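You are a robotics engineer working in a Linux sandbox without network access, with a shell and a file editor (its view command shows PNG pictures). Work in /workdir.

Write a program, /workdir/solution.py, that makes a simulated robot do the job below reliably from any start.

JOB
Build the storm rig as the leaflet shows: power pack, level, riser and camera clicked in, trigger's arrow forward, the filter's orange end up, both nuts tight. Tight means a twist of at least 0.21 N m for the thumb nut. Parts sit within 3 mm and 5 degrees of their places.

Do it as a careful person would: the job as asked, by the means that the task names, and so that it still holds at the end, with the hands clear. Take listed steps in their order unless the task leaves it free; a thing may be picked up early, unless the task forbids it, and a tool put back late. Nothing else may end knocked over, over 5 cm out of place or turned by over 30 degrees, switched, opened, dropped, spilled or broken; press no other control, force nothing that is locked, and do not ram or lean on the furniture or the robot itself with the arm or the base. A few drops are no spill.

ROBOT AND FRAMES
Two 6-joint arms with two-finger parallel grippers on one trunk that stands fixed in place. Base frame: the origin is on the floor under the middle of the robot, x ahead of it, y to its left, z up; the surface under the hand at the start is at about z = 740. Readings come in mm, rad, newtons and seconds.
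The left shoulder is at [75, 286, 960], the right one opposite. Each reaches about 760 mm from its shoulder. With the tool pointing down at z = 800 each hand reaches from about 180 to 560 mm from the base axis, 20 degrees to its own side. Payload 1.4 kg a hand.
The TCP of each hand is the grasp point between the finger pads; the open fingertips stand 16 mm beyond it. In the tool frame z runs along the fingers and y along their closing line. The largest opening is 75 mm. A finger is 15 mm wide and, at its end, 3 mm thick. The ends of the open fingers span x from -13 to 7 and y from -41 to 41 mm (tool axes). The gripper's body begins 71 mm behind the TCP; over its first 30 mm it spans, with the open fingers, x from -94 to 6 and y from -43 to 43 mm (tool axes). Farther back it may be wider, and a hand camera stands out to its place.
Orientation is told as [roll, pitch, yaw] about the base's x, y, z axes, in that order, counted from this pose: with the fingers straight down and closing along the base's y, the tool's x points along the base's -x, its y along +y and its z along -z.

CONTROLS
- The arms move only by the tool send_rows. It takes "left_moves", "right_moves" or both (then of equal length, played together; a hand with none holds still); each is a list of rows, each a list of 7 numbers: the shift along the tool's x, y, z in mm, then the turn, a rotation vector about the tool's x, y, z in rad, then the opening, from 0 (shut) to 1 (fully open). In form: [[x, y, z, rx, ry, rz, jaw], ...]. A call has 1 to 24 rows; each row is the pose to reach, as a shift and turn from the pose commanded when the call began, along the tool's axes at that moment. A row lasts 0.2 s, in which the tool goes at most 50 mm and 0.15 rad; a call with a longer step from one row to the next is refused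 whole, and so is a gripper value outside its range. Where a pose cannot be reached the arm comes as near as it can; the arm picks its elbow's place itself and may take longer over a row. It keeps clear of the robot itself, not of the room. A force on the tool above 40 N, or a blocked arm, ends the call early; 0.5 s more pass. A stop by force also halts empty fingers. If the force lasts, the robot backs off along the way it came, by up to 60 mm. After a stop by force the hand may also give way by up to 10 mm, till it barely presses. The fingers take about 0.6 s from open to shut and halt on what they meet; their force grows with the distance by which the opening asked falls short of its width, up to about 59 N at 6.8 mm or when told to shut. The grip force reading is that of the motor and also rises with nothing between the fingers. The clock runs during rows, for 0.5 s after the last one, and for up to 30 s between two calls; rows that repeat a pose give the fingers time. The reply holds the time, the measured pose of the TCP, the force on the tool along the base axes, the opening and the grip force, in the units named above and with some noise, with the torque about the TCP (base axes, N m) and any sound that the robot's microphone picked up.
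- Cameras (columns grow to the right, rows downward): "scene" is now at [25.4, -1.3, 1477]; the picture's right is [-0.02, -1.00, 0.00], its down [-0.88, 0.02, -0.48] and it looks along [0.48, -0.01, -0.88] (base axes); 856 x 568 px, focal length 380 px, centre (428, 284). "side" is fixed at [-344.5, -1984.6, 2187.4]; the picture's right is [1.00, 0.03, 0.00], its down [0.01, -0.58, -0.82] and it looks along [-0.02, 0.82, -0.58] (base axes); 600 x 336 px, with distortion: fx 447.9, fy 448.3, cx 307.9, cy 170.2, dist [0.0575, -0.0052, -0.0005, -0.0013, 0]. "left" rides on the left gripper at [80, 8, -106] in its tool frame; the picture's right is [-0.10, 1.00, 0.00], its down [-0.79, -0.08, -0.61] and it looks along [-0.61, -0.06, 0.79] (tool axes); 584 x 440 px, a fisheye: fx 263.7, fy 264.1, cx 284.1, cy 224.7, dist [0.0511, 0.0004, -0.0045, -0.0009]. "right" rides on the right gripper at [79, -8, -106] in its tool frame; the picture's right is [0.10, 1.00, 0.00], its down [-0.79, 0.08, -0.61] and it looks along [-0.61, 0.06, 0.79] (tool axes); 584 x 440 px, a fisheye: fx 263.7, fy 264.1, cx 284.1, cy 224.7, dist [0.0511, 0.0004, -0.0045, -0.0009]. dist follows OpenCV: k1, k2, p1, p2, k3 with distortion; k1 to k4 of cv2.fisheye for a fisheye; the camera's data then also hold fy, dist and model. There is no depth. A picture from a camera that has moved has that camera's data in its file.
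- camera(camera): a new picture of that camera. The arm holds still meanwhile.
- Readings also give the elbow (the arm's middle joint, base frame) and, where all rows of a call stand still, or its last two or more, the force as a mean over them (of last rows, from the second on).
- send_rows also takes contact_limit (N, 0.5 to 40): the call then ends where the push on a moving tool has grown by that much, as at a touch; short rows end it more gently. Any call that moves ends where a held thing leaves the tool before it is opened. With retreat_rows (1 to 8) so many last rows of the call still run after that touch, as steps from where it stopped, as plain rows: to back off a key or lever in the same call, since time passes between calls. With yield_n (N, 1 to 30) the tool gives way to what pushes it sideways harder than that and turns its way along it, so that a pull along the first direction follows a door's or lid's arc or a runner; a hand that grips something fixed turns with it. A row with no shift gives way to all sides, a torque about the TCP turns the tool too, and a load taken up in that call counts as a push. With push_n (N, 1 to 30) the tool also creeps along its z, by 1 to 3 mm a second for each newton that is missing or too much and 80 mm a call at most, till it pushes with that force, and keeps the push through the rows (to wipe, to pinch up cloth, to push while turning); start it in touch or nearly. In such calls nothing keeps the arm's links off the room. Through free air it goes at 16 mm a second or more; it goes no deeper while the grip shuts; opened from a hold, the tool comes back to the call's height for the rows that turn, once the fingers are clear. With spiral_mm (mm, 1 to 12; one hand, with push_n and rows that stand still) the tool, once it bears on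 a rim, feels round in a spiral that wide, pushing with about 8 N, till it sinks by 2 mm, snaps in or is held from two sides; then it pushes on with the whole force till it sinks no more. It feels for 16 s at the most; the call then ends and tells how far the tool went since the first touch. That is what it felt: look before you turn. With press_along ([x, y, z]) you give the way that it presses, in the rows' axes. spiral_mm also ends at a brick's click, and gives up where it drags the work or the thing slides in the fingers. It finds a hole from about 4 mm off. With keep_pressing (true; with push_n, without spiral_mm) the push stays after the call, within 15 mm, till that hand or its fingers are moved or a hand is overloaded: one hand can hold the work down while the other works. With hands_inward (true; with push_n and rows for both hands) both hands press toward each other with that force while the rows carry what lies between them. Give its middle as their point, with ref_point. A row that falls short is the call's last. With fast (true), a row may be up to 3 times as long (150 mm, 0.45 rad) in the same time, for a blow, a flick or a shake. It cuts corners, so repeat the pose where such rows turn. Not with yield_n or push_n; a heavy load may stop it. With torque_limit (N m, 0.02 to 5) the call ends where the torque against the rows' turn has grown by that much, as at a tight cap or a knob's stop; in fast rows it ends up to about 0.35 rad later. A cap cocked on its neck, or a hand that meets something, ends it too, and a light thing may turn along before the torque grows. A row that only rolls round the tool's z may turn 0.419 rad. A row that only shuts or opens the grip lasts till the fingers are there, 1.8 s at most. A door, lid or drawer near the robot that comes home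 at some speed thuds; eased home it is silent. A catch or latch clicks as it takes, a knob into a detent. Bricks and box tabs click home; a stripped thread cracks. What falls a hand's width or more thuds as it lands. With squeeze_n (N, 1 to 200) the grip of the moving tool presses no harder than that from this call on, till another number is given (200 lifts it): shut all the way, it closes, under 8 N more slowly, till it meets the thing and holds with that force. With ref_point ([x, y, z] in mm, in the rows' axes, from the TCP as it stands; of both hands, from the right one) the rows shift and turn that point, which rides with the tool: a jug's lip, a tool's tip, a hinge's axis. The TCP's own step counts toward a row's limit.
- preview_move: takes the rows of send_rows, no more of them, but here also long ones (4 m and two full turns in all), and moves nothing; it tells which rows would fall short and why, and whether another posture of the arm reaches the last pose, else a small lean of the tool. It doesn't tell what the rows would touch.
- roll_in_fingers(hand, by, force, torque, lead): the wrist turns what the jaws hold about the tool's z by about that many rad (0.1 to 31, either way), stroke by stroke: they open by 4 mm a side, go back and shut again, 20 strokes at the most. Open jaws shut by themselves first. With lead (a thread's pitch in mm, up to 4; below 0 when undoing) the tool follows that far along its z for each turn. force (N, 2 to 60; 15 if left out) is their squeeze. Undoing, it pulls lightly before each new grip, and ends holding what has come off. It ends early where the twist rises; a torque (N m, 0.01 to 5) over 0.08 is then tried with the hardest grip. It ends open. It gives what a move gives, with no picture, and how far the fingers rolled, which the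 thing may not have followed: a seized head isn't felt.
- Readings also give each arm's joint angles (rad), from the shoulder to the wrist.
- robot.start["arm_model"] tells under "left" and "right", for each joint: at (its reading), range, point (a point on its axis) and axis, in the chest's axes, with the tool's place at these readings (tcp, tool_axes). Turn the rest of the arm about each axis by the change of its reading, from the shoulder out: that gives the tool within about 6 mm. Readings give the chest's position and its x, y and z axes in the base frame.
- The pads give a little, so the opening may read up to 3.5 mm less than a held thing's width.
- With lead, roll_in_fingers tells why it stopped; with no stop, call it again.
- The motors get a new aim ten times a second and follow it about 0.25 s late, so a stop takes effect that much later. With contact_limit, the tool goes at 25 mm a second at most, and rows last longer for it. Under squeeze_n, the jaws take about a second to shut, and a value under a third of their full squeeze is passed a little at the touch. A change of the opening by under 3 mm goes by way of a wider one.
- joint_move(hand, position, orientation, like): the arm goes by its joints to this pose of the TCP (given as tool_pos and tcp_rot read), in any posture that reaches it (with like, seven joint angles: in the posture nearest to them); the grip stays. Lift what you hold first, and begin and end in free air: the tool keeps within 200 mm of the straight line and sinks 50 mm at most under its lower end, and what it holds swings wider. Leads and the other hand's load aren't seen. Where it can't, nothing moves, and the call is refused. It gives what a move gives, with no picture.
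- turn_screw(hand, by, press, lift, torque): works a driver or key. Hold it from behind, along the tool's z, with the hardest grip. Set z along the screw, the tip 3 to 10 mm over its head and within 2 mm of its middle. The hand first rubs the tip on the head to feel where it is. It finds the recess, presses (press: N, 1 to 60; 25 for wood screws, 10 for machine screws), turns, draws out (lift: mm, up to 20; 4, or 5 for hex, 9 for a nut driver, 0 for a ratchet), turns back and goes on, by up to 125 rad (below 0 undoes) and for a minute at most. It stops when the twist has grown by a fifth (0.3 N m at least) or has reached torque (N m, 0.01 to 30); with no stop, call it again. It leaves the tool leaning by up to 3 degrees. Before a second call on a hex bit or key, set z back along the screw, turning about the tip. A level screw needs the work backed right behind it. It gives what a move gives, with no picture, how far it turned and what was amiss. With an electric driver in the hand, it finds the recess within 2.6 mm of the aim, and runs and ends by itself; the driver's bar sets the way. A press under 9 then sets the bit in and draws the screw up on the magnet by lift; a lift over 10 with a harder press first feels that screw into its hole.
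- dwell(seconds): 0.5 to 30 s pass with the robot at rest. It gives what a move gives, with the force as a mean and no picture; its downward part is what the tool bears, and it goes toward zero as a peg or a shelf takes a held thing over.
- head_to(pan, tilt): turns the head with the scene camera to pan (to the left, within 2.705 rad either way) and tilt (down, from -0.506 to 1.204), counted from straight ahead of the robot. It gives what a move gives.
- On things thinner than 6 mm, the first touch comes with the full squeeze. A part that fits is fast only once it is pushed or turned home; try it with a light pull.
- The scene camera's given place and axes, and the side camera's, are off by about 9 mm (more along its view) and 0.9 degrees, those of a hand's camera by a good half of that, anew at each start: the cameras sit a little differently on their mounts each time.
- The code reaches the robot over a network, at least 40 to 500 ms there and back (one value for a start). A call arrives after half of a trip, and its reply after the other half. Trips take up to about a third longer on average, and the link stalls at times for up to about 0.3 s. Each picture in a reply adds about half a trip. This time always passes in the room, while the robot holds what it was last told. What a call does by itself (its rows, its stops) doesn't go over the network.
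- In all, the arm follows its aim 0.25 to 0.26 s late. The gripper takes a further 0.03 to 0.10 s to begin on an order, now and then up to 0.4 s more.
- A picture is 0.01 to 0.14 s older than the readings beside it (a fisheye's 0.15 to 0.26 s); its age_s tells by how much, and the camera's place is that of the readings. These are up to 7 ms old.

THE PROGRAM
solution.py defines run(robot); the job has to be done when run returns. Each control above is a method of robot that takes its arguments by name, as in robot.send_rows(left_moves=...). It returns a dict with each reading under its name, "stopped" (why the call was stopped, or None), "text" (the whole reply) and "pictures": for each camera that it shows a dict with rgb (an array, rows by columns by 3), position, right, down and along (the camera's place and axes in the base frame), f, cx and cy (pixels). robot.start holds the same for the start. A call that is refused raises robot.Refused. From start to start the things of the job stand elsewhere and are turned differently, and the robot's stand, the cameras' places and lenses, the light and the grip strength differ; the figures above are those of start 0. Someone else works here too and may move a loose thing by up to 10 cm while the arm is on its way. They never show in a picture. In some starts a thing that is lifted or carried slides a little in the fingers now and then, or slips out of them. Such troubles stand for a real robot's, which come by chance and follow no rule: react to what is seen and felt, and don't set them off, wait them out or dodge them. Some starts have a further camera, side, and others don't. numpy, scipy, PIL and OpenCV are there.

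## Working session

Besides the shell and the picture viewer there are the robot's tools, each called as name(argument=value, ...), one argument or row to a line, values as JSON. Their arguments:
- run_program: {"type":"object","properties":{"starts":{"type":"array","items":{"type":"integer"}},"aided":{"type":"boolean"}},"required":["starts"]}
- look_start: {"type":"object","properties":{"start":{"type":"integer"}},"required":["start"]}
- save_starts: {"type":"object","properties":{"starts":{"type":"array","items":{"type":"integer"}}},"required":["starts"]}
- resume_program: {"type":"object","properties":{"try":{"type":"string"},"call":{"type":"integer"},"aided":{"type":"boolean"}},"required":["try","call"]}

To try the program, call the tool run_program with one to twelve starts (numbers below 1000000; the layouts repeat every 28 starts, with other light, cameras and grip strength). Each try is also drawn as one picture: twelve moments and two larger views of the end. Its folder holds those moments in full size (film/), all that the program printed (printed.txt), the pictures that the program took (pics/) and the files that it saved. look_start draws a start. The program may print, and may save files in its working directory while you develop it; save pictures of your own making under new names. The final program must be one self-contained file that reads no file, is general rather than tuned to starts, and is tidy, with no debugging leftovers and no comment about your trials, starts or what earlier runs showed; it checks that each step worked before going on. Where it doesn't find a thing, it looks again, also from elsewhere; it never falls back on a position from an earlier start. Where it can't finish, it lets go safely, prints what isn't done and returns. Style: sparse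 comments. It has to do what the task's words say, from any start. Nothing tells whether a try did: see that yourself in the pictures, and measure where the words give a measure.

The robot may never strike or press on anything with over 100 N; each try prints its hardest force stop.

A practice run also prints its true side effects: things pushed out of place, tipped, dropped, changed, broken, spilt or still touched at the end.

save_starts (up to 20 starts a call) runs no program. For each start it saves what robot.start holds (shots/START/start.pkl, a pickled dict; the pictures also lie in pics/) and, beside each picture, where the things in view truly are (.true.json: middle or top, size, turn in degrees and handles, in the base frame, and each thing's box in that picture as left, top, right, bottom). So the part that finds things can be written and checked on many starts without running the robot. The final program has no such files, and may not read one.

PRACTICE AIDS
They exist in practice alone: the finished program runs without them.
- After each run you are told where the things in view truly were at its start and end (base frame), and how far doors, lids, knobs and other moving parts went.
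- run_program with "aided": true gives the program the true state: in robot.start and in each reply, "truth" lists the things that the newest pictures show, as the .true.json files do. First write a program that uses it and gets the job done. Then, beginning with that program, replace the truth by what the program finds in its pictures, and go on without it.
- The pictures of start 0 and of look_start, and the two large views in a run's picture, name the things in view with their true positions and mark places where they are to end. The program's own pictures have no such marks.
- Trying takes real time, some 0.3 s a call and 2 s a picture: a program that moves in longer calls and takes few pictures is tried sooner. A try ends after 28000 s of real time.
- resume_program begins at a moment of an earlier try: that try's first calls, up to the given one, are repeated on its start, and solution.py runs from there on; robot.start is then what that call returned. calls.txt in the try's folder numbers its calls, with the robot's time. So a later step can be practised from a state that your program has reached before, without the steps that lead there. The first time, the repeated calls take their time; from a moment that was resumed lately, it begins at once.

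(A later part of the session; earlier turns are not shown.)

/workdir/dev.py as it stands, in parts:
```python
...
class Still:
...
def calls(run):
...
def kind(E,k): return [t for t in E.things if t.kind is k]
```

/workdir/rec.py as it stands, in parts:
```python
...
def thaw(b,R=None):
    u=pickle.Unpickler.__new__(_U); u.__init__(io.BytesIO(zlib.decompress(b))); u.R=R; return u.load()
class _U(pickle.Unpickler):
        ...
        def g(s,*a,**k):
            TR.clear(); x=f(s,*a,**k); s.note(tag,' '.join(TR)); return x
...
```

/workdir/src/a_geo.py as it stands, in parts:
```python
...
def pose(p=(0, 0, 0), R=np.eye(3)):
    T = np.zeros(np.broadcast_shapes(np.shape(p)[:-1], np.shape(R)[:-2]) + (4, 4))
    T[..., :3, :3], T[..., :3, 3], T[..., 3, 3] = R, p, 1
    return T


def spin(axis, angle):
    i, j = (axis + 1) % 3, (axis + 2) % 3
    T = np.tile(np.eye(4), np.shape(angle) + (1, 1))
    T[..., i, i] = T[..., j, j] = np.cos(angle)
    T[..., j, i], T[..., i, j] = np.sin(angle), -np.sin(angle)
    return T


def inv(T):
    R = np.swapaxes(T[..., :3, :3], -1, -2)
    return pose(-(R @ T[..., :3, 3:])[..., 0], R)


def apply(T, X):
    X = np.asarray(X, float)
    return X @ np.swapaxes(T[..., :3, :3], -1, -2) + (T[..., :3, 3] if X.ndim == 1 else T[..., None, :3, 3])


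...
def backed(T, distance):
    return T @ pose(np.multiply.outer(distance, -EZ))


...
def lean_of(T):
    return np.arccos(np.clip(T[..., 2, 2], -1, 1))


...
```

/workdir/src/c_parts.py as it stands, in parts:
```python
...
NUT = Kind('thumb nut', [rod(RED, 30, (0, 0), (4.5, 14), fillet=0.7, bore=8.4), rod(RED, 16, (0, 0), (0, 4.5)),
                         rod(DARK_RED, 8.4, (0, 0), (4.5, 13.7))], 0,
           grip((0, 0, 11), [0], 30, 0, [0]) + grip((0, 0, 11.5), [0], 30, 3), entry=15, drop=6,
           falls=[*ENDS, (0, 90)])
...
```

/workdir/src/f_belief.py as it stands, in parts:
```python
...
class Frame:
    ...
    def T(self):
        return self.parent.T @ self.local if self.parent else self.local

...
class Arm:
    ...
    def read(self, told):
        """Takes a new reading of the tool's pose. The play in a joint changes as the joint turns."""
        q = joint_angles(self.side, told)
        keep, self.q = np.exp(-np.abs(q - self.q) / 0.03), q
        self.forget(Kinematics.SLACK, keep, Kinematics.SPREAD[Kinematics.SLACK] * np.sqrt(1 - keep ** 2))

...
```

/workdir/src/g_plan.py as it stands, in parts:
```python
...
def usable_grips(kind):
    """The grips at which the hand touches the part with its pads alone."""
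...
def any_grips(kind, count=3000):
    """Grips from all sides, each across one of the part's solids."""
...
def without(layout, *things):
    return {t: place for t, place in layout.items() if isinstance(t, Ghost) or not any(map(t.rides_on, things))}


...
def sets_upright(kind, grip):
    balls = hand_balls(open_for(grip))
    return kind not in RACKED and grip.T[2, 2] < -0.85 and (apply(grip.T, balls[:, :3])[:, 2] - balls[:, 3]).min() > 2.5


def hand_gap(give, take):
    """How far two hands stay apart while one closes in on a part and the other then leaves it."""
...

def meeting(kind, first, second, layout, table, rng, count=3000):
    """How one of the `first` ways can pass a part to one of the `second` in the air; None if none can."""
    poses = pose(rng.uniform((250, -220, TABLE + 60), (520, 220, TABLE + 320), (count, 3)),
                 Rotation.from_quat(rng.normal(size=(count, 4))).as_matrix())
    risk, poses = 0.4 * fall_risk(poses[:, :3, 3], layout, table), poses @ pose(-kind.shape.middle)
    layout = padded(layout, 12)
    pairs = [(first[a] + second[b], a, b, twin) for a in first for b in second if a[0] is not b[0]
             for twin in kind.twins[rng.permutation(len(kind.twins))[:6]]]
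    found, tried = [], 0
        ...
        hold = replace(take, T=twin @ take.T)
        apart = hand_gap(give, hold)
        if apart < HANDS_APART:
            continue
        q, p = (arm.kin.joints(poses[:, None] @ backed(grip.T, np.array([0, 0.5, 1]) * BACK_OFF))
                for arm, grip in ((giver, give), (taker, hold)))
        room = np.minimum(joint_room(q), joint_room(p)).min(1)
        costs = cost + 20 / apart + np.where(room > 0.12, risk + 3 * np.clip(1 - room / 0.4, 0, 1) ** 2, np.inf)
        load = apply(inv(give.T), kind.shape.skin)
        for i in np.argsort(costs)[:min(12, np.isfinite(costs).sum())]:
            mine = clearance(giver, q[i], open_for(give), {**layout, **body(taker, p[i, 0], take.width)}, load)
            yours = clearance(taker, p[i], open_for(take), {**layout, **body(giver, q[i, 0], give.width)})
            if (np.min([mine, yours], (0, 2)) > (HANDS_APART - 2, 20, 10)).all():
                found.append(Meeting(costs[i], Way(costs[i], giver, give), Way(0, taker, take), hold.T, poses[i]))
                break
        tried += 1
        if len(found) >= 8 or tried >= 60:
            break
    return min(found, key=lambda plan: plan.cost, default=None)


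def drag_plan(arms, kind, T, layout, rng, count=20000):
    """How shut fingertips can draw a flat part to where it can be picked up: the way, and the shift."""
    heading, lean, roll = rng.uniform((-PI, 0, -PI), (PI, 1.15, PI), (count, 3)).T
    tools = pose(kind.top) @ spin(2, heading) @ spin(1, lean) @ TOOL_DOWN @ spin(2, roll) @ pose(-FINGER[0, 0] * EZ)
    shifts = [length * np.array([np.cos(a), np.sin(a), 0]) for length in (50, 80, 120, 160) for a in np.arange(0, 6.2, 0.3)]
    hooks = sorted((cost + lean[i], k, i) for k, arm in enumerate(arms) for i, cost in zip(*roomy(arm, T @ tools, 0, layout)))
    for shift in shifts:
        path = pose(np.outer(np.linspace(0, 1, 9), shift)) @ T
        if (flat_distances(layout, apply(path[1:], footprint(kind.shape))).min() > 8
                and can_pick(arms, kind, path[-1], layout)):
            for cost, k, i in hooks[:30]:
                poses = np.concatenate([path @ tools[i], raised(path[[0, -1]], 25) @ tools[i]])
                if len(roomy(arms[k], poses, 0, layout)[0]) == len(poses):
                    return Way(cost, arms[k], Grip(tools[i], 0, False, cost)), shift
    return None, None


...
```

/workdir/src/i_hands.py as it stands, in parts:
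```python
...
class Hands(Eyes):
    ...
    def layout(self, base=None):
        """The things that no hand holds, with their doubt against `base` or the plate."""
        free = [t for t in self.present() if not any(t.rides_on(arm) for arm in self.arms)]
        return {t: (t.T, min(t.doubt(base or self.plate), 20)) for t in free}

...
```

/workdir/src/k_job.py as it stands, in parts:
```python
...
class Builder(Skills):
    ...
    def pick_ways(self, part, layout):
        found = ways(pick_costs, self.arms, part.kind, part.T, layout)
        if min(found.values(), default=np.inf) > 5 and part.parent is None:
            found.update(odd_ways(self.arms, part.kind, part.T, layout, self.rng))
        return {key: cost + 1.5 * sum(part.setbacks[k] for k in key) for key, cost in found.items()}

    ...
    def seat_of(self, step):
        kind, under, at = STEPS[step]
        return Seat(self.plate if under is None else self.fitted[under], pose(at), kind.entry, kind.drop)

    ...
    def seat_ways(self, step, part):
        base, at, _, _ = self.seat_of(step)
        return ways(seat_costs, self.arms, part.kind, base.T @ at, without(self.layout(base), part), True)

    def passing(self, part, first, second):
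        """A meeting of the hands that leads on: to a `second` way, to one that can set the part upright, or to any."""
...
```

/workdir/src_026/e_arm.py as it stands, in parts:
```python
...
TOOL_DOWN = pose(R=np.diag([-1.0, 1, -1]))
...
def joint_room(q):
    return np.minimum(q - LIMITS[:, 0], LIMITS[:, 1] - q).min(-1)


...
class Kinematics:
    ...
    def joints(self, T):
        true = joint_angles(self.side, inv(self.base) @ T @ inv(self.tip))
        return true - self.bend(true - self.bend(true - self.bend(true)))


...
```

```bash
cd /workdir; cp -r src src_029; for s in 0 1 4 5 6 7 8 9 10 12 14 19; do python show.py 029_start$s 0 | grep -E "==|PRINT|CRASH|slid|plate|strain|pass|decide|drag|REFUSED|thud|pop|crack" | uniq -f1 | cut -c1-170 | head -40; done
```

```text
== 029_start0
25 plate [366.3 -40.1] -95.0 [340. -40.] -95.0 []
35 strain [-44.4 4.4 5.7 0.2 -11.5 -0.8]
94 PRINT Setback: the bubble level is not home.
109 decide bubble level [(np.float64(0.7), 2), (np.float64(0.76), 0), (np.float64(0.71), 0), (np.float64(0.71), 0), (np.float64(0.72), 0), (np.float64(0.71), 0), (np.floa
545 PRINT Setback: there is no way to bring a thumb nut to its place.
555 PRINT Stopped: too many setbacks.
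555 PRINT Not done: thumb nut, thumb nut.
== 029_start1
28 plate [346.2 -56.8] -91.5 [340. -60.] -75.0 []
40 PRINT Setback: the left arm fell short of its way.
43 plate [345.8 -54.6] -84.2 [345.8 -54.6] -84.2 []
564 PRINT Setback: there is no free way for the right arm.
575 decide thumb nut [(np.float64(0.76), 2), (np.float64(0.81), 0), (np.float64(0.75), 2), (np.float64(0.56), 178), (np.float64(0.6), 180), (np.float64(0.76), 2), (np.flo
575 PRINT Setback: there is no way to bring a thumb nut to its place.
727 PRINT The storm rig is built.
== 029_start4
28 plate [410. -35.] -91.3 [300. -20.] -91.3 ['thumb nut', 'bubble level']
76 PRINT Setback: the right arm fell short of its way.
79 plate [403.5 -29.1] -91.7 [340. -20.] -75.0 []
94 strain [-22.5 -0.1 7.6 0.4 -5.6 -2.3]
177 PRINT Setback: the round weight slipped out of the fingers.
188 decide round weight [(np.float64(0.89), 1), (np.float64(0.89), 1), (np.float64(0.94), 0), (np.float64(0.27), 91), (np.float64(0.01), 90), (np.float64(0.89), 1), (np.f
455 l 17  [299.3 162.4 978. ] F [-2. 1. -2.] w 0.0 heard: thud stops so far: 1, the hardest at 40 N stopped in row 14 (left hand): the held thing left the tool; the comma
455 PRINT Setback: the rain roof slipped out of the fingers.
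467 decide rain roof [(np.float64(0.61), 180), (np.float64(0.66), 180), (np.float64(0.45), 0), (np.float64(0.5), 0), (np.float64(0.15), 175), (np.float64(0.02), 180), (np
467 PRINT Setback: there is no way to bring a rain roof to its place.
476 PRINT Stopped: too many setbacks.
476 PRINT Not done: rain roof, thumb nut, thumb nut.
== 029_start5
31 plate [446. -243.3] -94.8 [420. -220.] -94.8 []
42 strain [-48.2 -11.1 3.5 4.1 -11.4 1.3]
219 PRINT Setback: the right hand met something on its way.
803 PRINT The storm rig is built.
== 029_start6
32 plate [515. -22.8] -115.3 [363. 80.] -105.0 ['thumb nut']
73 strain [23.3 4.1 -1.6 -0.5 5.2 -0.5]
155 drag round weight [3.5 49.9 0. ] 1.6
735 PRINT The storm rig is built.
== 029_start7
28 plate [451.4 -110.3] -90.9 [403. -140.] -75.0 ['camera riser']
56 strain [-36.3 1. 7.1 0. -8.5 -1.1]
698 PRINT The storm rig is built.
== 029_start8
27 plate [350.6 -55.5] -90.5 [350.6 -55.5] -90.5 []
115 PRINT Setback: the round weight slipped out of the fingers.
127 decide round weight [(np.float64(0.89), 1), (np.float64(0.94), 0), (np.float64(0.17), 95), (np.float64(0.07), 90), (np.float64(0.11), 122), (np.float64(0.02), 90), (n
710 PRINT The storm rig is built.
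== 029_start9
27 plate [389.9 -46.6] -87.2 [360. -20.] -87.2 []
38 strain [-35.2 -8.7 4.5 3.3 -9. 1.6]
134 PRINT Setback: the round weight does not stand as expected.
461 l 18  [305.4 177.9 935.9] F [-1. -0. -0.] w 0.0 heard: thud stopped in row 13 (left hand): the held thing left the tool; the commanded pose is now the measured one
461 PRINT Setback: the thumb nut slipped out of the fingers.
470 decide thumb nut [(np.float64(0.78), 179), (np.float64(0.83), 180), (np.float64(0.38), 102), (np.float64(0.32), 90), (np.float64(0.58), 2), (np.float64(0.65), 0), (np
470 PRINT Setback: there is no way to bring a thumb nut to its place.
631 PRINT Stopped: too many setbacks.
631 PRINT Not done: thumb nut.
== 029_start10
27 plate [442.6 -175.7] -90.3 [335. -180.] -90.3 ['thumb nut', 'thumb nut']
71 PRINT Setback: the right arm fell short of its way.
73 plate [435.4 -174.5] -89.9 [335. -180.] -90.0 ['bubble level']
102 PRINT Setback: the right arm fell short of its way.
104 plate [436. -174.3] -89.8 [335. -180.] -90.0 []
115 PRINT Setback: the right arm fell short of its way.
117 plate [436.3 -175.2] -89.9 [335. -180.] -90.0 []
131 strain [-9. -0.7 8.3 0.2 -2.3 0.2]
412 PRINT Setback: the square dark filter did not go home.
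885 PRINT Setback: the square dark filter is not home.
885 PRINT Stopped: too many setbacks.
886 PRINT Not done: square dark filter, tall graduated filter, roof post, roof post, rain roof, thumb nut, thumb nut.
== 029_start12
43 plate [410.5 -128.9] -85.8 [300. -100.] -90.0 ['thumb nut', 'thumb nut']
92 strain [-9.5 -2.7 8.5 1. -2.4 -0.4]
104 PRINT Setback: the bubble level slipped out of the fingers.
113 decide bubble level [(np.float64(0.56), 81), (np.float64(0.38), 90), (np.float64(0.49), 65), (np.float64(0.53), 62), (np.float64(0.35), 90), (np.float64(0.42), 90), (
118 PRINT Setback: the bubble level does not stand as expected.
128 decide bubble level [(np.float64(0.21), 65), (np.float64(0.26), 62), (np.float64(0.25), 94), (np.float64(0.36), 90), (np.float64(0.35), 176), (np.float64(0.52), 180),
200 PRINT Setback: there is no way to bring a bubble level to its place.
452 PRINT Stopped: too many setbacks.
452 PRINT Not done: bubble level, power pack, round weight, round weight, camera riser, silver camera, lightning trigger, filter holder, square dark filter, tall graduate
== 029_start14
28 plate [450. -132.9] -92.5 [375. -20.] -90.0 []
42 strain [-12.2 -13.7 13.2 3.7 -3.8 -1.5]
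125 drag round weight [-44.8 -22.1 0. ] 1.0
776 PRINT The storm rig is built.
== 029_start19
31 plate [325.7 -289.3] 92.8 [300. -180.] 92.8 []
41 strain [-11.6 -9.5 5.5 3. -3.2 -1.5]
216 slid [1.3 -0. 3.8] [0.31, 0.46, 0.59, 0.58, 0.57, 0.18, 0.17, 0.15, 0.15]
384 PRINT Setback: the thumb nut does not stand as expected.
535 decide thumb nut [(np.float64(0.05), 93), (np.float64(0.0), 90), (np.float64(0.09), 91), (np.float64(0.0), 90), (np.float64(0.03), 2), (np.float64(0.0), 0), (np.float
541 decide thumb nut [(np.float64(0.51), 4), (np.float64(0.52), 4), (np.float64(0.56), 0), (np.float64(0.38), 172), (np.float64(0.49), 180), (np.float64(0.51), 4), (np.fl
545 PRINT Setback: the thumb nut does not stand as expected.
581 PRINT Stopped: too many setbacks.
582 PRINT Not done: thumb nut.
```

```bash
cd /workdir && sed -i "s/^def fm(x): .*/def fm(x): return f'{x:.1f}' if isinstance(x,float) else re.sub(r'np.float64\\\\(([^)]*)\\\\)',r'\\\\1',re.sub(r' +',' ',str(x)).replace('[ ','['))/" show.py && python show.py 029_start0 3 29 42 | cut -c1-200; python show.py 029_start0 1 42 135 | cut -c1-200; cat tmp/tr.py tmp/v.py
```

```text
== 029_start0
29 look plat0.86/3 roof0.96/2 came0.65/4 stan0.91/0 weig0.96/2 nut0.91/0 post0.97/0
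30 r 7 {'contact_limit': 14} [375.9 -45.8 768.2] F [-0. 1. -0.] w 62.9 
31 r 1  [375.8 -45.6 767.6] F [-5. -4. 0.] w 44.7 
32 r 4  [375.5 -46. 769.2] F [-3. -1. -11.] w 44.7 
33 r 5  [370.7 -44.7 768. ] F [10. 3. -6.] w 44.7 
34 r 7  [367.5 -44.8 767.5] F [6. -4. -6.] w 44.7 
35 r 7  [351.5 -45.8 769.1] F [9. -0. -7.] w 44.7 
35 strain [-44.4 4.4 5.7 0.2 -11.5 -0.8]
36 r 12  [354.6 -45.4 767.9] F [0. -3. 0.] w 44.7 
37 r 1  [353.3 -46.4 768.4] F [1. 1. -1.] w 60.8 
38 r 7  [350.8 -47.9 821.6] F [-0. 1. -2.] w 60.8 
39 look plat0.88/1 roof0.97/4 came0.76/4 trig0.55/0 nut0.83/3 weig0.93/2
39 aside thumb nut 8.5
40 r 11  [253.7 -1.2 818.3] F [0. 0. 0.] w 47.7 
41 look ?plat0.02/1 roof0.90/2 came0.83/1 trig0.78/5 nut0.92/1 leve0.48/4
42 r 3  [251.6 -1. 811.2] F [0. -1. 1.] w 47.7 
== 029_start0
44 look ?plat0.01/0 roof0.83/2 came0.82/5 nut0.87/0 trig0.73/4 leve0.52/2
51 look hold0.80/4
51 held nut0.51/5
53 r 6 {'contact_limit': 5} [304. -554.3 758.5] F [-1. 1. 1.] w 28.1 stopped in row 4 (right hand): the force on the tool changed by as much as was asked; the commanded pose now lies on the row's line
56 look hold0.86/5 nut0.94/0
56 step 0 bubble level right 12.0 1.5 False
59 look ?plat0.02/1 roof0.93/2 came0.79/1 trig0.77/3 hold0.86/1 stan0.67/1 leve0.91/3 filt0.94/1 filt0.80/13
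61 look ?plat0.00/2 roof0.87/2 came0.77/1 trig0.78/4 hold0.83/1 stan0.69/1 leve0.89/3 filt0.88/0 ?filt0.39/3
66 look ?plat0.04/5 came0.72/2 trig0.87/17 pack0.90/4 weig0.96/1
66 held leve0.44/7
70 look ?plat0.01/1 came0.72/12 trig0.83/3 weig0.95/2
70 held leve0.44/1
74 look ?plat0.03/4 came0.74/4 trig0.83/4 weig0.97/0
74 held leve0.43/0
74 aimed [0.9 0.2 10.1]
76 lowered [-1. 0.3 -1.5]
78 look ?plat0.04/15 came0.75/3 trig0.81/5 weig0.86/1
78 held leve0.45/0
78 seen [0.3 0.6 -10.9]
81 look !plat0.06/3 came0.77/5 trig0.86/7 pack0.89/2 weig0.96/2 !leve0.19/1 FOUND plat 62mm 6deg
81 left [0. 0. 0.] [] False
85 look plat0.76/6 came0.67/1 pack0.86/6 trig0.69/4 !leve0.37/3
94 look plat0.77/2 came0.66/3 pack0.85/1 trig0.75/2 !leve0.22/3
94 pressed home [0. 0. 0.] [] False
94 PRINT Setback: the bubble level is not home.
97 survey plat0.93/2 roof0.98/4 leaf0.89/13 rise0.85/3 nut0.93/1 nut0.92/0 trig0.93/4 came0.83/1 pack0.86/3 weig0.97/3 weig0.98/2 hold0.85/1
100 look plat0.94/1 roof0.95/1 came0.83/0 hold0.84/1 trig0.78/4
100 guesses [278.1 -126.7 749.4] [(0.93, [278.0, -128.0, 748.0], 2), (0.93, [275.0, -127.0, 754.0], 6), (0.93, [274.0, -127.0, 757.0], 5)]
104 look plat0.83/7 came0.74/4 pack0.76/3 trig0.61/2 leve0.78/0
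109 look came0.84/3 plat0.85/2 roof0.65/1 trig0.46/1 leve0.85/12 weig0.87/1
109 decide bubble level [(0.7, 2), (0.76, 0), (0.71, 0), (0.71, 0), (0.72, 0), (0.71, 0), (0.71, 0), (0.72, 0), (0.71, 0), (0.7, 1), (0.74, 0)]
109 step 0 bubble level left 20.0 1.5 False
114 look plat0.87/6 came0.57/2 hold0.72/1 trig0.63/1 leve0.50/0
116 look plat0.86/4 came0.70/13 hold0.81/6 trig0.48/1 leve0.54/3
121 look plat0.83/5 came0.57/1 stan0.63/2 trig0.75/3 pack0.77/1 filt0.60/0
121 held leve0.50/9
125 look plat0.79/3 came0.62/16 trig0.70/3 stan0.66/4 pack0.73/4
125 held leve0.61/5
127 look plat0.78/3 came0.54/5 trig0.71/2 stan0.57/2 pack0.74/2
127 held leve0.56/1
127 aimed [-0.3 -0.9 9.2]
128 lowered [0.3 0.3 1.8]
130 look plat0.75/8 came0.70/19 trig0.79/1 stan0.67/4 pack0.76/2
130 held leve0.63/2
130 seen [1.5 0.3 -0.5]
133 look plat0.84/4 came0.57/1 stan0.73/1 trig0.70/1 pack0.80/0 filt0.52/0 leve0.73/3
133 left [0.3 0.1 -0. ] [] True
"""python tmp/tr.py RUN call... : truth of things in the reply of a call"""
exec(open('dev.py').read())
L=calls(sys.argv[1]); want=sys.argv[2]
for name,kw,r,t in L:
    if name=='note' or 'refused' in r: continue
    if r['no'] in map(int,sys.argv[3:]):
        for t in r.get('truth',[]):
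            if want in t['name']: print(r['no'],{k:v for k,v in t.items() if k not in('box','boxes')})
"""python tmp/v.py RUN call[:span] ... : held part and base, as believed after the look"""
exec(open('dev.py').read())
ims=[]
for a in sys.argv[2:]:
    n,span=(list(map(int,a.split(':')))+[0])[:2]
    E,arm,r=moment(sys.argv[1],n)
    if arm.held:
        step=max([s for s in range(len(STEPS)) if STEPS[s][0] is arm.held.kind and s not in E.fitted][:1]); base=E.seat_of(step).base
        v,seen=E.look(arm,base); E.see_held(v,arm); ts=[arm.held,base]
    else:
        v,seen=E.look(arm); t=min(E.present(),key=lambda t:t.shape.distance(apply(inv(t.T),arm.T[None,:3,3]))[0]); ts=[t]
    ims.append(closeup(E,v,ts[0],span or None,500,n,ts)); print(n,TR)
sheet(ims,min(3,len(ims)))
```

```bash
cd /workdir && cat >> dev.py <<'EOF'
def state(run,n,R=None):
    """last frozen state at or before call n"""
    L=calls(run); st=None
    for name,kw,r,t in L:
        if name=='note':
            if r[0]=='state': st=r[1]
            if r[0]=='mark': st=r[3]
        elif 'refused' not in r and r['no']>n: break
    E=thaw(st,R or Still(None)); return E
def tilt(g): return round(float(np.degrees(lean_of(g.T@TOOL_DOWN))))
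def wl(found): return sorted((round(float(c),1),a.name[0],tilt(g)) for (a,g),c in found.items())[:8]
EOF
cat > tmp/g1.py <<'EOF'
exec(open('dev.py').read())
E=state('029_start0',545); print([ (E.seat_of(s).base.T@E.seat_of(s).at)[:3,3] for s in (13,14)])
for t in kind(E,NUT): print(t.T[:3,3],wl(E.pick_ways(t,without(E.layout(t),t))),wl(E.seat_ways(13,t)),wl(E.seat_ways(14,t)))
E=state('029_start9',470); t=[t for t in kind(E,NUT) if t.fallen]; print(t)
E=state('029_start9',631)
for t in kind(E,NUT):
    if t.parent is None:
        first,second=E.pick_ways(t,without(E.layout(t),t)),E.seat_ways(14,t)
        print(t.T[:3,3],t.known,t.fallen,np.degrees(lean_of(t.T)),len(first),wl(first),wl(second),t.setbacks)
EOF
python tmp/g1.py; python show.py 029_start9 1 455 475 | cut -c1-200;  python show.py 029_start9 0 476 640 | uniq -f1| cut -c1-200
```

```text
[array([386.7 ,  41.12, 937.95]), array([ 392.22, -152.8 ,  937.96])]
[487.41 212.01 739.95] [(0.0, 'l', 0), (3.0, 'l', 0), (3.0, 'l', 10), (3.1, 'l', 12), (3.1, 'l', 20), (3.3, 'l', 30), (3.4, 'l', 38), (3.6, 'l', 44)] [] [(1.8, 'r', 0)]
[ 285.81 -562.01  740.03] [(0.0, 'r', 0), (3.0, 'r', 0), (3.0, 'r', 10), (3.1, 'r', 12), (3.1, 'r', 20), (3.3, 'r', 30), (3.4, 'r', 38), (3.6, 'r', 44)] [] [(1.8, 'r', 0)]
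[<__main__.Thing object at 0x7fc6dfa42a50>]
[401.79 187.11 754.23] True True 179.946390118518 6 [(5.8, 'l', 175), (6.0, 'l', 172), (6.1, 'l', 173), (6.4, 'l', 170), (6.7, 'l', 167), (6.7, 'l', 178)] [(0.8, 'r', 0)] Counter({<__main__.Arm object at 0x7fc6e28d7ce0>: 1, Grip(T=array([[-1., -0.,  0.,  0.],
       [-0.,  1., -0.,  0.],
       [ 0., -0., -1., 19.],
       [ 0.,  0.,  0.,  1.]]), width=30, fine=True, cost=np.int64(0)): 1})
== 029_start9
455 look plat0.63/4 nut0.90/0
461 l 18  [305.4 177.9 935.9] F [-1. -0. -0.] w 0.0 heard: thud stopped in row 13 (left hand): the held thing left the tool; the commanded pose is now the measured one
461 PRINT Setback: the thumb nut slipped out of the fingers.
463 survey plat0.86/2 leaf0.89/12 nut0.91/1
466 look plat0.63/2 stan0.88/3
466 guesses [400.4 185.9 747.1] [(0.82, [403.0, 187.0, 745.0], 179), (0.75, [397.0, 189.0, 748.0], 98), (0.64, [401.0, 188.0, 744.0], 2)]
468 look plat0.74/1 stan0.62/7 nut0.83/0
470 look plat0.65/1 stan0.72/2 nut0.83/8
470 decide thumb nut [(0.78, 179), (0.83, 180), (0.38, 102), (0.32, 90), (0.58, 2), (0.65, 0), (0.78, 179), (0.83, 180), (0.59, 2), (0.65, 0), (0.29, 73), (0.23, 90), (0.78, 179), (0.83, 180), (0.58, 
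470 aside thumb nut None
470 PRINT Setback: there is no way to bring a thumb nut to its place.
473 survey plat0.85/2 leaf0.89/12 nut0.91/1
473 PRINT Setback: there is no way to bring a thumb nut to its place.
474 survey plat0.86/2 leaf0.89/12 nut0.91/1
474 PRINT Setback: there is no way to bring a thumb nut to its place.
475 survey plat0.85/2 leaf0.89/12 nut0.91/1
475 aside thumb nut None
475 PRINT Setback: there is no way to bring a thumb nut to its place.
== 029_start9
476 PRINT Setback: there is no way to bring a thumb nut to its place.
478 aside thumb nut None
478 PRINT Setback: there is no way to bring a thumb nut to its place.
479 step 13 thumb nut right 24.0 15.3 True
500 step 13 thumb nut left 0.0 1.6 False
517 aimed [-0.2 0.1 17.9]
518 lowered [0.2 -1.1 6.8]
519 seen [0. -0.5 6.7]
522 left [0. 0.2 7.4] [] True
534 stroke 4.2 [-0. 0.4 6.4] [0.02]
542 stroke 4.2 [-0.1 0.5 5.7] [0.05]
550 stroke 4.2 [-0. 0.5 4.9] [0.06]
558 stroke 4.2 [-0.1 0.7 4.2] [0.07]
566 stroke 4.2 [-0.2 0.7 3.5] [0.06]
575 stroke 4.2 [-0.1 0.6 2.6] [0.05]
584 stroke 4.2 [-0.2 0.6 1.8] [0.02]
592 stroke 4.2 [-0.1 0.4 1. ] [0.06]
602 stroke 4.2 [-0.2 0.6 0.1] [0.07]
619 snug [0.04, 0.1, 0.11, 0.15, 0.2, 0.18, 0.21, 0.27, 0.3, 0.34]
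619 stroke 4.2 [-0.3 0.7 -0.1] [0.07]
622 PRINT Setback: there is no way to bring a thumb nut to its place.
631 PRINT Stopped: too many setbacks.
631 PRINT Not done: thumb nut.
```

```bash
cd /workdir && cat > tmp/g1.py <<'EOF'
exec(open('dev.py').read())
E=state('029_start9',631); t=[t for t in kind(E,NUT) if t.parent is None][0]
lay=without(E.layout(t),t); first,second=E.pick_ways(t,lay),E.seat_ways(14,t)
K=NUT; grips=usable_grips(K)+any_grips(K)[:300]; up=[g for g in grips if sets_upright(K,g)]
print(len(any_grips(K)),len(up),len(first),'widths',sorted({round(g.width) for g in any_grips(K)}))
for (a,g),c in first.items():
    G=np.array([[hand_gap(g,replace(u,T=tw@u.T)) for tw in K.twins] for u in up[:12]])
    print(a.name,tilt(g),g.width,apply(g.T,np.array([0,0,16.])).round(1),G.max().round(1),(G>6).mean().round(2))
print([(tilt(u),apply(u.T,np.array([0,0,16.])).round(1).tolist(),u.width) for u in up[:12]])
EOF
python tmp/g1.py
```

```text
1544 12 6 widths [10, 30]
left 172 30.0 [-1.8 -0.4 10.2] 14.4 0.23
left 170 30.0 [-3.5  1.8 10.2] 13.6 0.19
left 178 30.0 [-2.8 -1.6 10.5] 12.3 0.15
left 167 30.0 [-1.7 -4.6 10.3] 13.6 0.19
left 173 30.0 [0.1 0.8 9.3] 14.6 0.25
left 175 30.0 [-1.   1.2 11.2] 13.7 0.19
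[(0, [0.0, -0.0, 3.0], 30), (0, [0.0, -0.0, 3.5], 30), (10, [1.4, -0.0, 3.6], 30), (15, [1.8, 0.9, 6.0], np.float64(30.0)), (4, [0.5, -0.3, 4.1], np.float64(30.0)), (28, [-2.4, 2.9, 4.8], np.float64(30.0)), (8, [-0.1, 1.1, 3.5], np.float64(30.0)), (11, [0.1, 1.5, 4.7], np.float64(30.0)), (9, [0.3, -1.2, 4.3], np.float64(30.0)), (20, [0.4, -2.8, 6.0], np.float64(30.0)), (9, [0.9, 0.8, 5.1], np.float64(30.0)), (27, [-0.2, 3.6, 6.9], np.float64(30.0))]
```

```bash
cd /workdir && cat > tmp/g2.py <<'EOF'
exec(open('dev.py').read())
import inspect
src=open('src/g_plan.py').read(); m=src[src.index('def meeting'):src.index('def drag_plan')]
m=m.replace("        load = apply(inv(give.T)","        LOG.append([giver.name,tilt(give),tilt(hold),round(apart),int(np.isfinite(costs).sum()),room.max().round(2)])\n        load = apply(inv(give.T)")
m=m.replace("            if (np.min([mine","            LOG[-1].append(np.min([mine, yours], (0, 2)).round().tolist())\n            if (np.min([mine")
exec(m); LOG=[]
E=state('029_start9',631); t=[t for t in kind(E,NUT) if t.parent is None][0]
lay=without(E.layout(t),t); first,second=E.pick_ways(t,lay),E.seat_ways(14,t)
t0=time.time(); print(E.passing(t,first,second),time.time()-t0)
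for l in LOG[:25]: print(str(l)[:200])
print(len(LOG))
EOF
python tmp/g2.py
```

```text
None 2.1062285900115967
['left', 172, 0, 9, 0, np.float64(0.06)]
['left', 173, 0, 8, 0, np.float64(0.02)]
['left', 175, 0, 10, 0, np.float64(-0.15)]
['left', 170, 0, 9, 0, np.float64(-0.01)]
['left', 170, 0, 8, 0, np.float64(0.11)]
['left', 173, 0, 13, 0, np.float64(0.02)]
['left', 167, 0, 9, 0, np.float64(0.09)]
['left', 175, 10, 9, 0, np.float64(0.05)]
['left', 172, 10, 12, 0, np.float64(0.01)]
['left', 175, 28, 9, 0, np.float64(0.01)]
['left', 170, 0, 8, 0, np.float64(-0.06)]
['left', 172, 11, 9, 0, np.float64(-0.05)]
['left', 172, 15, 12, 0, np.float64(-0.09)]
['left', 172, 28, 11, 1, np.float64(0.19), [-48.0, 113.0, 80.0]]
['left', 175, 0, 9, 0, np.float64(0.07)]
['left', 172, 20, 14, 0, np.float64(-0.06)]
['left', 172, 0, 10, 0, np.float64(0.06)]
['left', 167, 0, 7, 0, np.float64(-0.01)]
['left', 172, 0, 9, 0, np.float64(-0.14)]
['left', 170, 9, 7, 0, np.float64(-0.01)]
['left', 170, 15, 11, 0, np.float64(0.06)]
['left', 173, 10, 9, 0, np.float64(0.02)]
['left', 172, 4, 10, 0, np.float64(-0.14)]
['left', 178, 0, 7, 0, np.float64(-0.12)]
['left', 175, 9, 7, 0, np.float64(-0.01)]
60
```

```bash
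cd /workdir && cat > tmp/g3.py <<'EOF'
exec(open('dev.py').read())
E=state('029_start9',631); L,Rr=E.arms; rng=np.random.default_rng(0)
for ang in (180,160,135,90):
  for roll in (70,110,-70,-110):
    rel=spin(1,np.radians(ang))@spin(2,np.radians(roll))
    poses=pose(rng.uniform((200,-350,790),(700,350,1250),(150000,3)),Rotation.from_quat(rng.normal(size=(150000,4))).as_matrix())
    rm=joint_room(L.kin.joints(poses)); poses=poses[rm>.1]
    q,p=L.kin.joints(backed(poses[:,None],np.array([0,55.]))),Rr.kin.joints(backed((poses@rel)[:,None],np.array([0,55.])))
    room=np.minimum(joint_room(q),joint_room(p)).min(1); ok=room>.12; i=room.argmax()
    print(ang,roll,len(poses),ok.sum(),room.max().round(2),poses[i,:3,3].round(),poses[i,:3,2].round(1),'z',np.percentile(poses[ok,2,3],[5,50,95]).round() if ok.any() else '','x',np.percentile(poses[ok,0,3],[5,50,95]).round() if ok.any() else '')
EOF
python tmp/g3.py
```

```text
180 70 14390 11 0.25 [ 222.   67. 1174.] [ 0.2 -0.9  0.3] z [ 865. 1135. 1203.] x [204. 217. 249.]
180 110 14288 20 0.35 [ 226.  -27. 1212.] [-0.  -1.  -0.2] z [1079. 1191. 1238.] x [208. 253. 345.]
180 -70 14326 17 0.26 [ 205.   33. 1068.] [ 0.1 -1.  -0. ] z [ 884. 1109. 1232.] x [204. 228. 289.]
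180 -110 14495 19 0.27 [ 226.  -23. 1250.] [ 0.  -1.   0.3] z [ 799. 1147. 1240.] x [202. 231. 285.]
160 70 14157 25 0.35 [ 203. -259.  795.] [-0.6 -0.6 -0.5] z [ 791.  894. 1159.] x [205. 237. 382.]
160 110 14324 47 0.33 [ 212. -270.  804.] [-0.4 -0.9 -0.3] z [ 811. 1059. 1235.] x [207. 270. 464.]
160 -70 14185 119 0.45 [ 201.   -6. 1200.] [-0.1 -0.9 -0.3] z [ 844. 1101. 1225.] x [209. 376. 556.]
160 -110 14163 139 0.47 [ 214.   43. 1208.] [ 0.2 -1.  -0.1] z [ 841. 1130. 1235.] x [219. 344. 544.]
135 70 14311 61 0.49 [ 207. -336.  817.] [-0.4 -0.8 -0.5] z [ 801.  877. 1056.] x [206. 251. 472.]
135 110 14425 126 0.43 [215.  88. 986.] [ 0.1 -0.9 -0.4] z [ 803.  980. 1185.] x [208. 304. 569.]
135 -70 14072 595 0.66 [ 241.  -12. 1128.] [ 0.  -0.9 -0.4] z [ 817. 1040. 1218.] x [218. 363. 581.]
135 -110 14300 616 0.69 [ 329.  -43. 1165.] [ 0.1 -0.9 -0.3] z [ 824. 1034. 1227.] x [225. 383. 597.]
90 70 14298 195 0.57 [ 304. -273.  852.] [ 0.8 -0.5 -0.2] z [ 797.  867. 1077.] x [206. 308. 533.]
90 110 14086 394 0.65 [239. -22. 964.] [-0.2 -0.7 -0.7] z [ 807.  921. 1105.] x [211. 312. 547.]
90 -70 14353 1804 0.91 [498. -11. 983.] [ 0.5 -0.8 -0.4] z [ 810.  979. 1206.] x [225. 387. 600.]
90 -110 14158 1926 0.92 [ 437.  -25. 1062.] [ 0.6 -0.8 -0.3] z [ 809.  978. 1209.] x [223. 383. 605.]
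```

```bash
cd /workdir && python show.py 029_start4 2 380 470 | cut -c1-230
```

```text
== 029_start4
380 look plat0.73/1 roof0.95/2 hold0.68/1
380 held filt0.73/5
384 look plat0.75/3 roof0.90/2 hold0.72/2
388 look plat0.76/0 roof0.92/3 hold0.68/1
388 aimed [-1. 0.8 85.4]
392 r 16 {'contact_limit': 6} [255.3 -41.3 947.9] F [-0. 2. 1.] w 0.8 stops so far: 1, the hardest at 40 N
393 r 16 {'contact_limit': 6} [255.5 -40. 908. ] F [-0. -0. 3.] w 0.8 stops so far: 1, the hardest at 40 N stopped in row 15 (right hand): the force on the tool changed by as much as was asked; the commanded pose now lies on the r
393 lowered [0.3 -1.3 -0.8]
394 r 8 {'push_n': 12} [255.5 -40.5 907. ] F [-2. 2. 12.] w 0.8 stops so far: 1, the hardest at 40 N
395 look plat0.72/1 roof0.85/2 hold0.73/2
395 seen [0.1 -0.6 -1.1]
398 look plat0.70/0 roof0.90/1 filt0.68/3
398 left [-0. -0.3 -0.1] [] True
398 step 10 roof post left 30.0 0.6 False
402 look stan0.72/2 post0.81/1 post0.88/0
404 look stan0.74/2 post0.86/1 post0.89/0
405 l 7 {'contact_limit': 14} [504.7 298.7 915.3] F [-2. 1. 0.] w 33.9 stops so far: 1, the hardest at 40 N
406 l 3 {'contact_limit': 14} [504.3 299.1 915.6] F [3. 0. 0.] w 33.9 stops so far: 1, the hardest at 40 N
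407 l 3 {'contact_limit': 14} [506.7 298.5 919.3] F [-3. -0. -1.] w 33.9 stops so far: 1, the hardest at 40 N
408 l 3 {'contact_limit': 14} [505. 298.3 916.9] F [1. -0. 1.] w 33.9 stops so far: 1, the hardest at 40 N
413 look plat0.70/2
413 held post0.66/0
415 look plat0.71/1
415 held post0.68/0
418 look plat0.71/2
418 held post0.65/0
418 aimed [0.4 -0.9 38.4]
419 l 16 {'contact_limit': 6} [364. -119.5 924.7] F [2. -3. 3.] w 15.2 stops so far: 1, the hardest at 40 N
419 lowered [0.3 -0.3 0.3]
420 l 8 {'push_n': 12} [365. -120.4 922.1] F [0. -0. 11.] w 15.2 stops so far: 1, the hardest at 40 N
421 look plat0.63/4 nut0.92/1
421 held post0.62/4
421 seen [5.2 0.2 0.7]
424 look plat0.72/1 post0.77/1
424 left [0.1 0. 0.5] [] True
424 step 11 roof post left 20.0 0.2 False
426 look roof0.75/1 stan0.73/2 post0.81/1
429 look roof0.72/1 stan0.69/1 post0.74/1
430 l 7 {'contact_limit': 14} [504.4 366.3 919.5] F [-2. -0. 0.] w 34.3 stops so far: 1, the hardest at 40 N
434 look plat0.72/2
434 held post0.77/2
437 look plat0.71/1
437 held post0.77/1
440 look plat0.71/1
440 held post0.73/1
440 aimed [-1.1 0.1 38.4]
441 l 16 {'contact_limit': 6} [310.7 64.2 924. ] F [-1. 0. 1.] w 15.2 stops so far: 1, the hardest at 40 N stopped in row 16 (left hand): the force on the tool changed by as much as was asked; the commanded pose now lies on the ro
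441 lowered [-0.8 -0.4 -1.1]
442 l 8 {'push_n': 12} [310.1 65.3 923. ] F [-0. -0. 13.] w 15.2 stops so far: 1, the hardest at 40 N
443 look plat0.70/2
443 held post0.76/1
443 seen [-0.8 0.4 -1. ]
446 look plat0.74/0 post0.82/1
446 left [-0.1 0.1 0.5] [] True
446 step 12 rain roof left 20.0 0.4 False
448 look roof0.95/2 plat0.60/1 stan0.73/1 nut0.89/0
451 look roof0.94/3 plat0.61/1 stan0.78/1 nut0.90/0
452 l 7 {'contact_limit': 14} [345.2 232.1 757.8] F [-2. 0. 1.] w 31.2 stops so far: 1, the hardest at 40 N
455 l 17  [299.3 162.4 978. ] F [-2. 1. -2.] w 0.0 heard: thud stops so far: 1, the hardest at 40 N stopped in row 14 (left hand): the held thing left the tool; the commanded pose is now the measured one
455 PRINT Setback: the rain roof slipped out of the fingers.
457 survey plat0.76/1 leaf0.89/13 nut0.89/1 nut0.92/3
460 look plat0.65/2 stan0.89/1
460 guesses [269.6 189.3 752.5] [(0.63, [269.0, 190.0, 753.0], 180), (0.37, [267.0, 193.0, 761.0], 7), (0.27, [235.0, 172.0, 946.0], 175)]
462 look roof0.66/0 plat0.69/0 stan0.72/6
467 look plat0.61/4 roof0.70/5 stan0.82/1
467 decide rain roof [(0.61, 180), (0.66, 180), (0.45, 0), (0.5, 0), (0.15, 175), (0.02, 180), (0.3, 174), (0.47, 180), (0.17, 12), (0.12, 0), (-0.03, 7), (0.14, 157), (0.66, 180), (0.11, 4), (0.16, 0), (0.04, 4)]
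467 PRINT Setback: there is no way to bring a rain roof to its place.
470 survey plat0.76/1 leaf0.89/13 nut0.89/1 nut0.91/3
470 PRINT Setback: there is no way to bring a rain roof to its place.
```

```bash
cd /workdir && python show.py 029_start5 1 196 240 | cut -c1-230; for s in 4 5 10; do python - <<EOF
exec(open('dev.py').read())
L=calls('029_start$s')
for name,kw,r,t in L:
    if name=='send_rows' and r.get('stopped') and 'as much as was asked' not in r['stopped'] and 'torque' not in r['stopped']: print($s,r['no'],{k:v for k,v in kw.items() if 'moves' not in k},r['stopped'][:250])
EOF
done
```

```text
== 029_start5
197 lowered [-0.1 0. 0.8]
198 r 8 {'push_n': 12} [430.6 -228.9 801.1] F [-1. -1. 11.] w 65.6 heard: snap stops so far: 1, the hardest at 40 N
199 look plat0.66/3 nut0.85/0
199 held rise0.58/0
199 seen [0.5 -0. -0.2]
202 look plat0.66/2 nut0.92/0 rise0.79/0
202 left [0.1 0. 0.5] ['snap'] True
202 step 5 silver camera right 0.0 0.0 False
205 look came0.65/2 plat0.76/2 nut0.87/0
207 look came0.64/4 plat0.77/2 nut0.87/0
216 look plat0.61/3 nut0.94/0 nut0.73/0
216 held !came0.21/11 !came0.27/7
219 r 4  [435.9 -267.7 889.9] F [-0. -3. 14.] w 42.1 stops so far: 2, the hardest at 42 N stopped in row 3 (right hand): the force on the tool passed its limit at 42 N (the readings are from after the stop); the commanded pose is 
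219 PRINT Setback: the right hand met something on its way.
221 look plat0.68/6 nut0.94/0 nut0.67/0
221 held came0.35/7
225 look plat0.62/2 nut0.94/0 nut0.83/0
225 held !came0.27/5
229 look plat0.61/1 nut0.92/1 nut0.84/1
229 held !came0.29/10
229 aimed [-3.2 1. 10.7]
233 r 7 {'contact_limit': 6} [441.1 -260.1 878.9] F [-4. -1. -2.] w 41.9 heard: snap stops so far: 2, the hardest at 42 N stopped in row 3 (right hand): the force on the tool changed by as much as was asked; the commanded pose now
233 lowered [-0.6 -0.3 9.1]
234 spiral [1.1 -3.5 6.1]
235 look plat0.56/1 nut0.94/0 nut0.83/0
235 held came0.46/3
235 seen [0.6 -4.4 5.1]
238 look plat0.65/4 nut0.94/1 nut0.84/0 came0.69/1
238 left [0.2 -0.1 0.2] ['snap'] True
238 step 6 lightning trigger right 0.0 0.1 True
240 look hold0.68/2 stan0.71/3 trig0.85/2 filt0.93/1 filt0.88/1
4 177 {} stopped in row 11 (left hand): the held thing left the tool; the commanded pose is now the measured one
4 239 {} stopped in row 1 (left hand): the force on the tool passed its limit at 40 N (the readings are from after the stop); the commanded pose is now the measured one
4 455 {} stopped in row 14 (left hand): the held thing left the tool; the commanded pose is now the measured one
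5 176 {} stopped in row 1 (right hand): the force on the tool passed its limit at 40 N (the readings are from after the stop); the commanded pose is now the measured one
5 219 {} stopped in row 3 (right hand): the force on the tool passed its limit at 42 N (the readings are from after the stop); the commanded pose is now the measured one
5 329 {'push_n': 10, 'press_along': [0.1669903979211547, 0.007316190715387824, 0.9859313771026479], 'spiral_mm': 3} stopped in row 6 (right hand): it sank and bears again, or is held from two sides; the commanded pose is now the measured one
10 251 {'push_n': 12, 'press_along': [0.6196638559024755, 0.005752179213250831, 0.7848462385221054]} stopped in row 3 (right hand): the force on the tool passed its limit at 45 N (the readings are from after the stop); the commanded pose is now the measured one
```

```bash
cd /workdir && sed -i "s/extra=\[l for l in r\['text'\].split('\\\\n') if not re.match(r'(left|right)\[_ \]|clock|chest|head pan',l)\]/extra=[l.replace('the force on the tool changed by as much as was asked','touch').split('; the commanded')[0] for l in r['text'].split('\\\\n') if not re.match(r'(left|right)[_ ]|clock|chest|head pan|stops so far',l)]/" show.py; python show.py 029_start4 3 234 246 | cut -c1-200; python show.py 029_start5 3 171 182 | cut -c1-200; python show.py 029_start5 3 205 222 | cut -c1-200; python show.py 029_start10 3 244 256 | cut -c1-200; python tmp/v.py 029_start5 216:260 221:260 235:260
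```

```text
== 029_start4
234 l 4  [429.7 -97.4 795.8] F [-1. 0. -2.] w 48.8 
235 l 3  [428.3 -97. 794.4] F [1. -1. -3.] w 48.8 
236 l 13 {'contact_limit': 6} [429. -97.2 766.2] F [1. -0. -1.] w 48.8 
236 lowered [0.5 1.1 -0. ]
237 l 8 {'push_n': 12} [430.5 -96.3 763.6] F [-3. 2. 11.] w 48.8 
238 look plat0.59/10 came0.48/4 rise0.55/2 stan0.71/1 nut0.70/1 filt0.80/0 filt0.69/2
238 held weig0.64/1
238 seen [1.7 2.1 -0.3]
239 l 1  [430.9 -97.1 764.4] F [-1. 1. 0.] w 57.7 stopped in row 1 (left hand): the force on the tool passed its limit at 40 N (the readings are from after the stop)
240 l 7  [397.9 -88.8 804. ] F [2. -3. -1.] w 57.7 
241 look plat0.68/4 came0.67/4 rise0.68/1 stan0.58/0 nut0.79/0 filt0.74/0 !filt0.36/0 weig0.75/3
241 left [0.4 0.1 0.1] [] True
241 step 4 camera riser right 12.0 2.5 False
242 l 17  [451.5 370.4 1000.6] F [4. -0. 2.] w 57.7 
243 l 17  [75.7 535.6 1010.4] F [-1. 1. 1.] w 57.7 
244 r 19  [376. -278.9 844.9] F [-2. 0. 0.] w 74.9 
245 look plat0.85/2 came0.68/8 roof0.67/2 rise0.70/2 stan0.69/1 hold0.99/2 trig0.76/1 filt0.95/1 filt0.87/1
246 r 6  [370.1 -278.6 816.9] F [-1. -0. 0.] w 74.9 
== 029_start5
171 r 3  [482.9 -327.1 796.5] F [-2. 1. -3.] w 48.6 
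172 look plat0.67/2 came0.72/1 rise0.74/2 stan0.85/3
172 held weig0.76/0
172 aimed [-0.4 -0.2 27.5]
173 r 12 {'contact_limit': 6} [483.8 -328.6 769. ] F [-1. 0. -1.] w 48.6 
173 lowered [1. 0.4 0.3]
174 r 8 {'push_n': 12} [484.2 -328.7 765.2] F [2. 1. 12.] w 48.6 
175 look plat0.67/7 came0.66/1 rise0.82/5
175 held weig0.72/7
175 seen [0.5 0.7 -1.7]
176 r 1  [484.2 -327.2 764.8] F [4. 0. 2.] w 60.2 stopped in row 1 (right hand): the force on the tool passed its limit at 40 N (the readings are from after the stop)
177 r 7  [485.7 -327. 816.7] F [2. -0. -1.] w 57.8 
178 look plat0.72/3 came0.82/2 rise0.82/1 stan0.81/3 weig0.78/1
178 left [0.1 -0.1 -0.2] [] True
178 step 4 camera riser right 0.0 0.9 False
179 r 15  [420.5 -422.1 936.3] F [-1. 1. -1.] w 74.8 
180 r 14  [375.5 -467. 850. ] F [0. -0. 1.] w 74.8 
181 look came0.74/1 rise0.85/1 hold0.92/1 stan0.65/2 trig0.77/3 nut0.93/1 filt0.63/2
182 r 6  [373.9 -468. 819.8] F [0. 0. 2.] w 74.8 
== 029_start5
205 look came0.65/2 plat0.76/2 nut0.87/0
206 r 6  [507.4 -443.1 844.5] F [1. -0. 1.] w 59.7 
207 look came0.64/4 plat0.77/2 nut0.87/0
208 r 7 {'contact_limit': 14} [506.9 -442.2 815.2] F [-1. 0. 1.] w 59.7 
209 r 3 {'contact_limit': 14} [506.3 -441.8 814.9] F [-2. 0. -1.] w 59.7 
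210 r 3 {'contact_limit': 14} [507.6 -442.6 817.2] F [0. -1. 1.] w 59.7 
211 r 1  [506.5 -442.4 816. ] F [-1. 0. 1.] w 41.9 
212 r 5  [506.5 -438.3 829.5] F [0. -1. -6.] w 41.9 
213 r 4  [504.4 -443.4 839.2] F [4. -2. -4.] w 41.9 
214 r 14  [390. -325.3 914.3] F [3. -1. -5.] w 41.6 
215 r 14  [433.3 -266.9 896.4] F [-1. -3. 1.] w 41.6 
216 look plat0.61/3 nut0.94/0 nut0.73/0
216 held !came0.21/11 !came0.27/7
217 r 5  [436. -266.8 890.2] F [-3. -8. 25.] w 41.9 
218 r 4  [434.1 -265.1 883.4] F [-4. -11. 34.] w 42.1 
219 r 4  [435.9 -267.7 889.9] F [-0. -3. 14.] w 42.1 stopped in row 3 (right hand): the force on the tool passed its limit at 42 N (the readings are from after the stop)
219 PRINT Setback: the right hand met something on its way.
220 r 4  [437.4 -266.8 890.5] F [-3. -4. 9.] w 42.1 
221 look plat0.68/6 nut0.94/0 nut0.67/0
221 held came0.35/7
222 r 10  [438.3 -264.1 885.4] F [-3. -8. 20.] w 41.9 
== 029_start10
244 look plat0.67/5 came0.63/16 roof0.78/1 stan0.63/1 hold0.76/2 filt0.95/1 filt0.51/0
244 held weig0.53/2
245 r 4  [399.1 -269.7 791.8] F [-1. -0. -1.] w 48.8 
246 r 3  [399.3 -270.8 790.5] F [0. 1. -1.] w 48.8 
247 look plat0.63/3 came0.65/8 roof0.82/1 stan0.51/2 hold0.85/2 filt0.73/1 ?filt0.36/1
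247 held weig0.57/0
248 r 3  [398.8 -271.6 786.4] F [-0. 1. -0.] w 48.8 
249 look plat0.65/3 came0.67/11 roof0.84/2 stan0.54/1 hold0.84/1 filt0.78/1 filt0.49/3
249 held weig0.62/0
249 aimed [0.5 0.3 28.1]
250 r 13 {'contact_limit': 6} [399.7 -270. 757.4] F [0. 1. 1.] w 48.8 stopped in row 13 (right hand): touch
250 lowered [-1. 1.9 -0.5]
251 r 8 {'push_n': 12} [399.8 -270.1 756.7] F [-0. -1. 6.] w 48.8 stopped in row 3 (right hand): the force on the tool passed its limit at 45 N (the readings are from after the stop)
252 look plat0.73/9 came0.74/8 roof0.85/1 ?filt0.09/0
252 held 
252 seen [0.2 2.1 -0.5]
253 r 1  [398.3 -271. 757.7] F [1. -0. -1.] w 57.5 
254 r 7  [365.4 -270. 801.3] F [1. -1. -2.] w 57.7 
255 look plat0.70/1 came0.66/6 roof0.83/1 stan0.68/1 hold0.71/2 filt0.67/0 weig0.79/5
255 left [0.3 -0.1 -0.5] [] True
255 step 4 camera riser right 0.0 1.4 False
256 r 17  [317.4 -532.8 851.5] F [0. -1. 1.] w 74.8 Traceback (most recent call last):
  File "/workdir/tmp/v.py", line 9, in <module>
    v,seen=E.look(arm,base); E.see_held(v,arm); ts=[arm.held,base]
                             ~~~~~~~~~~^^^^^^^
  File "<string>", line 59, in g
TypeError: Skills.see_held() missing 1 required positional argument: 'slid'
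```

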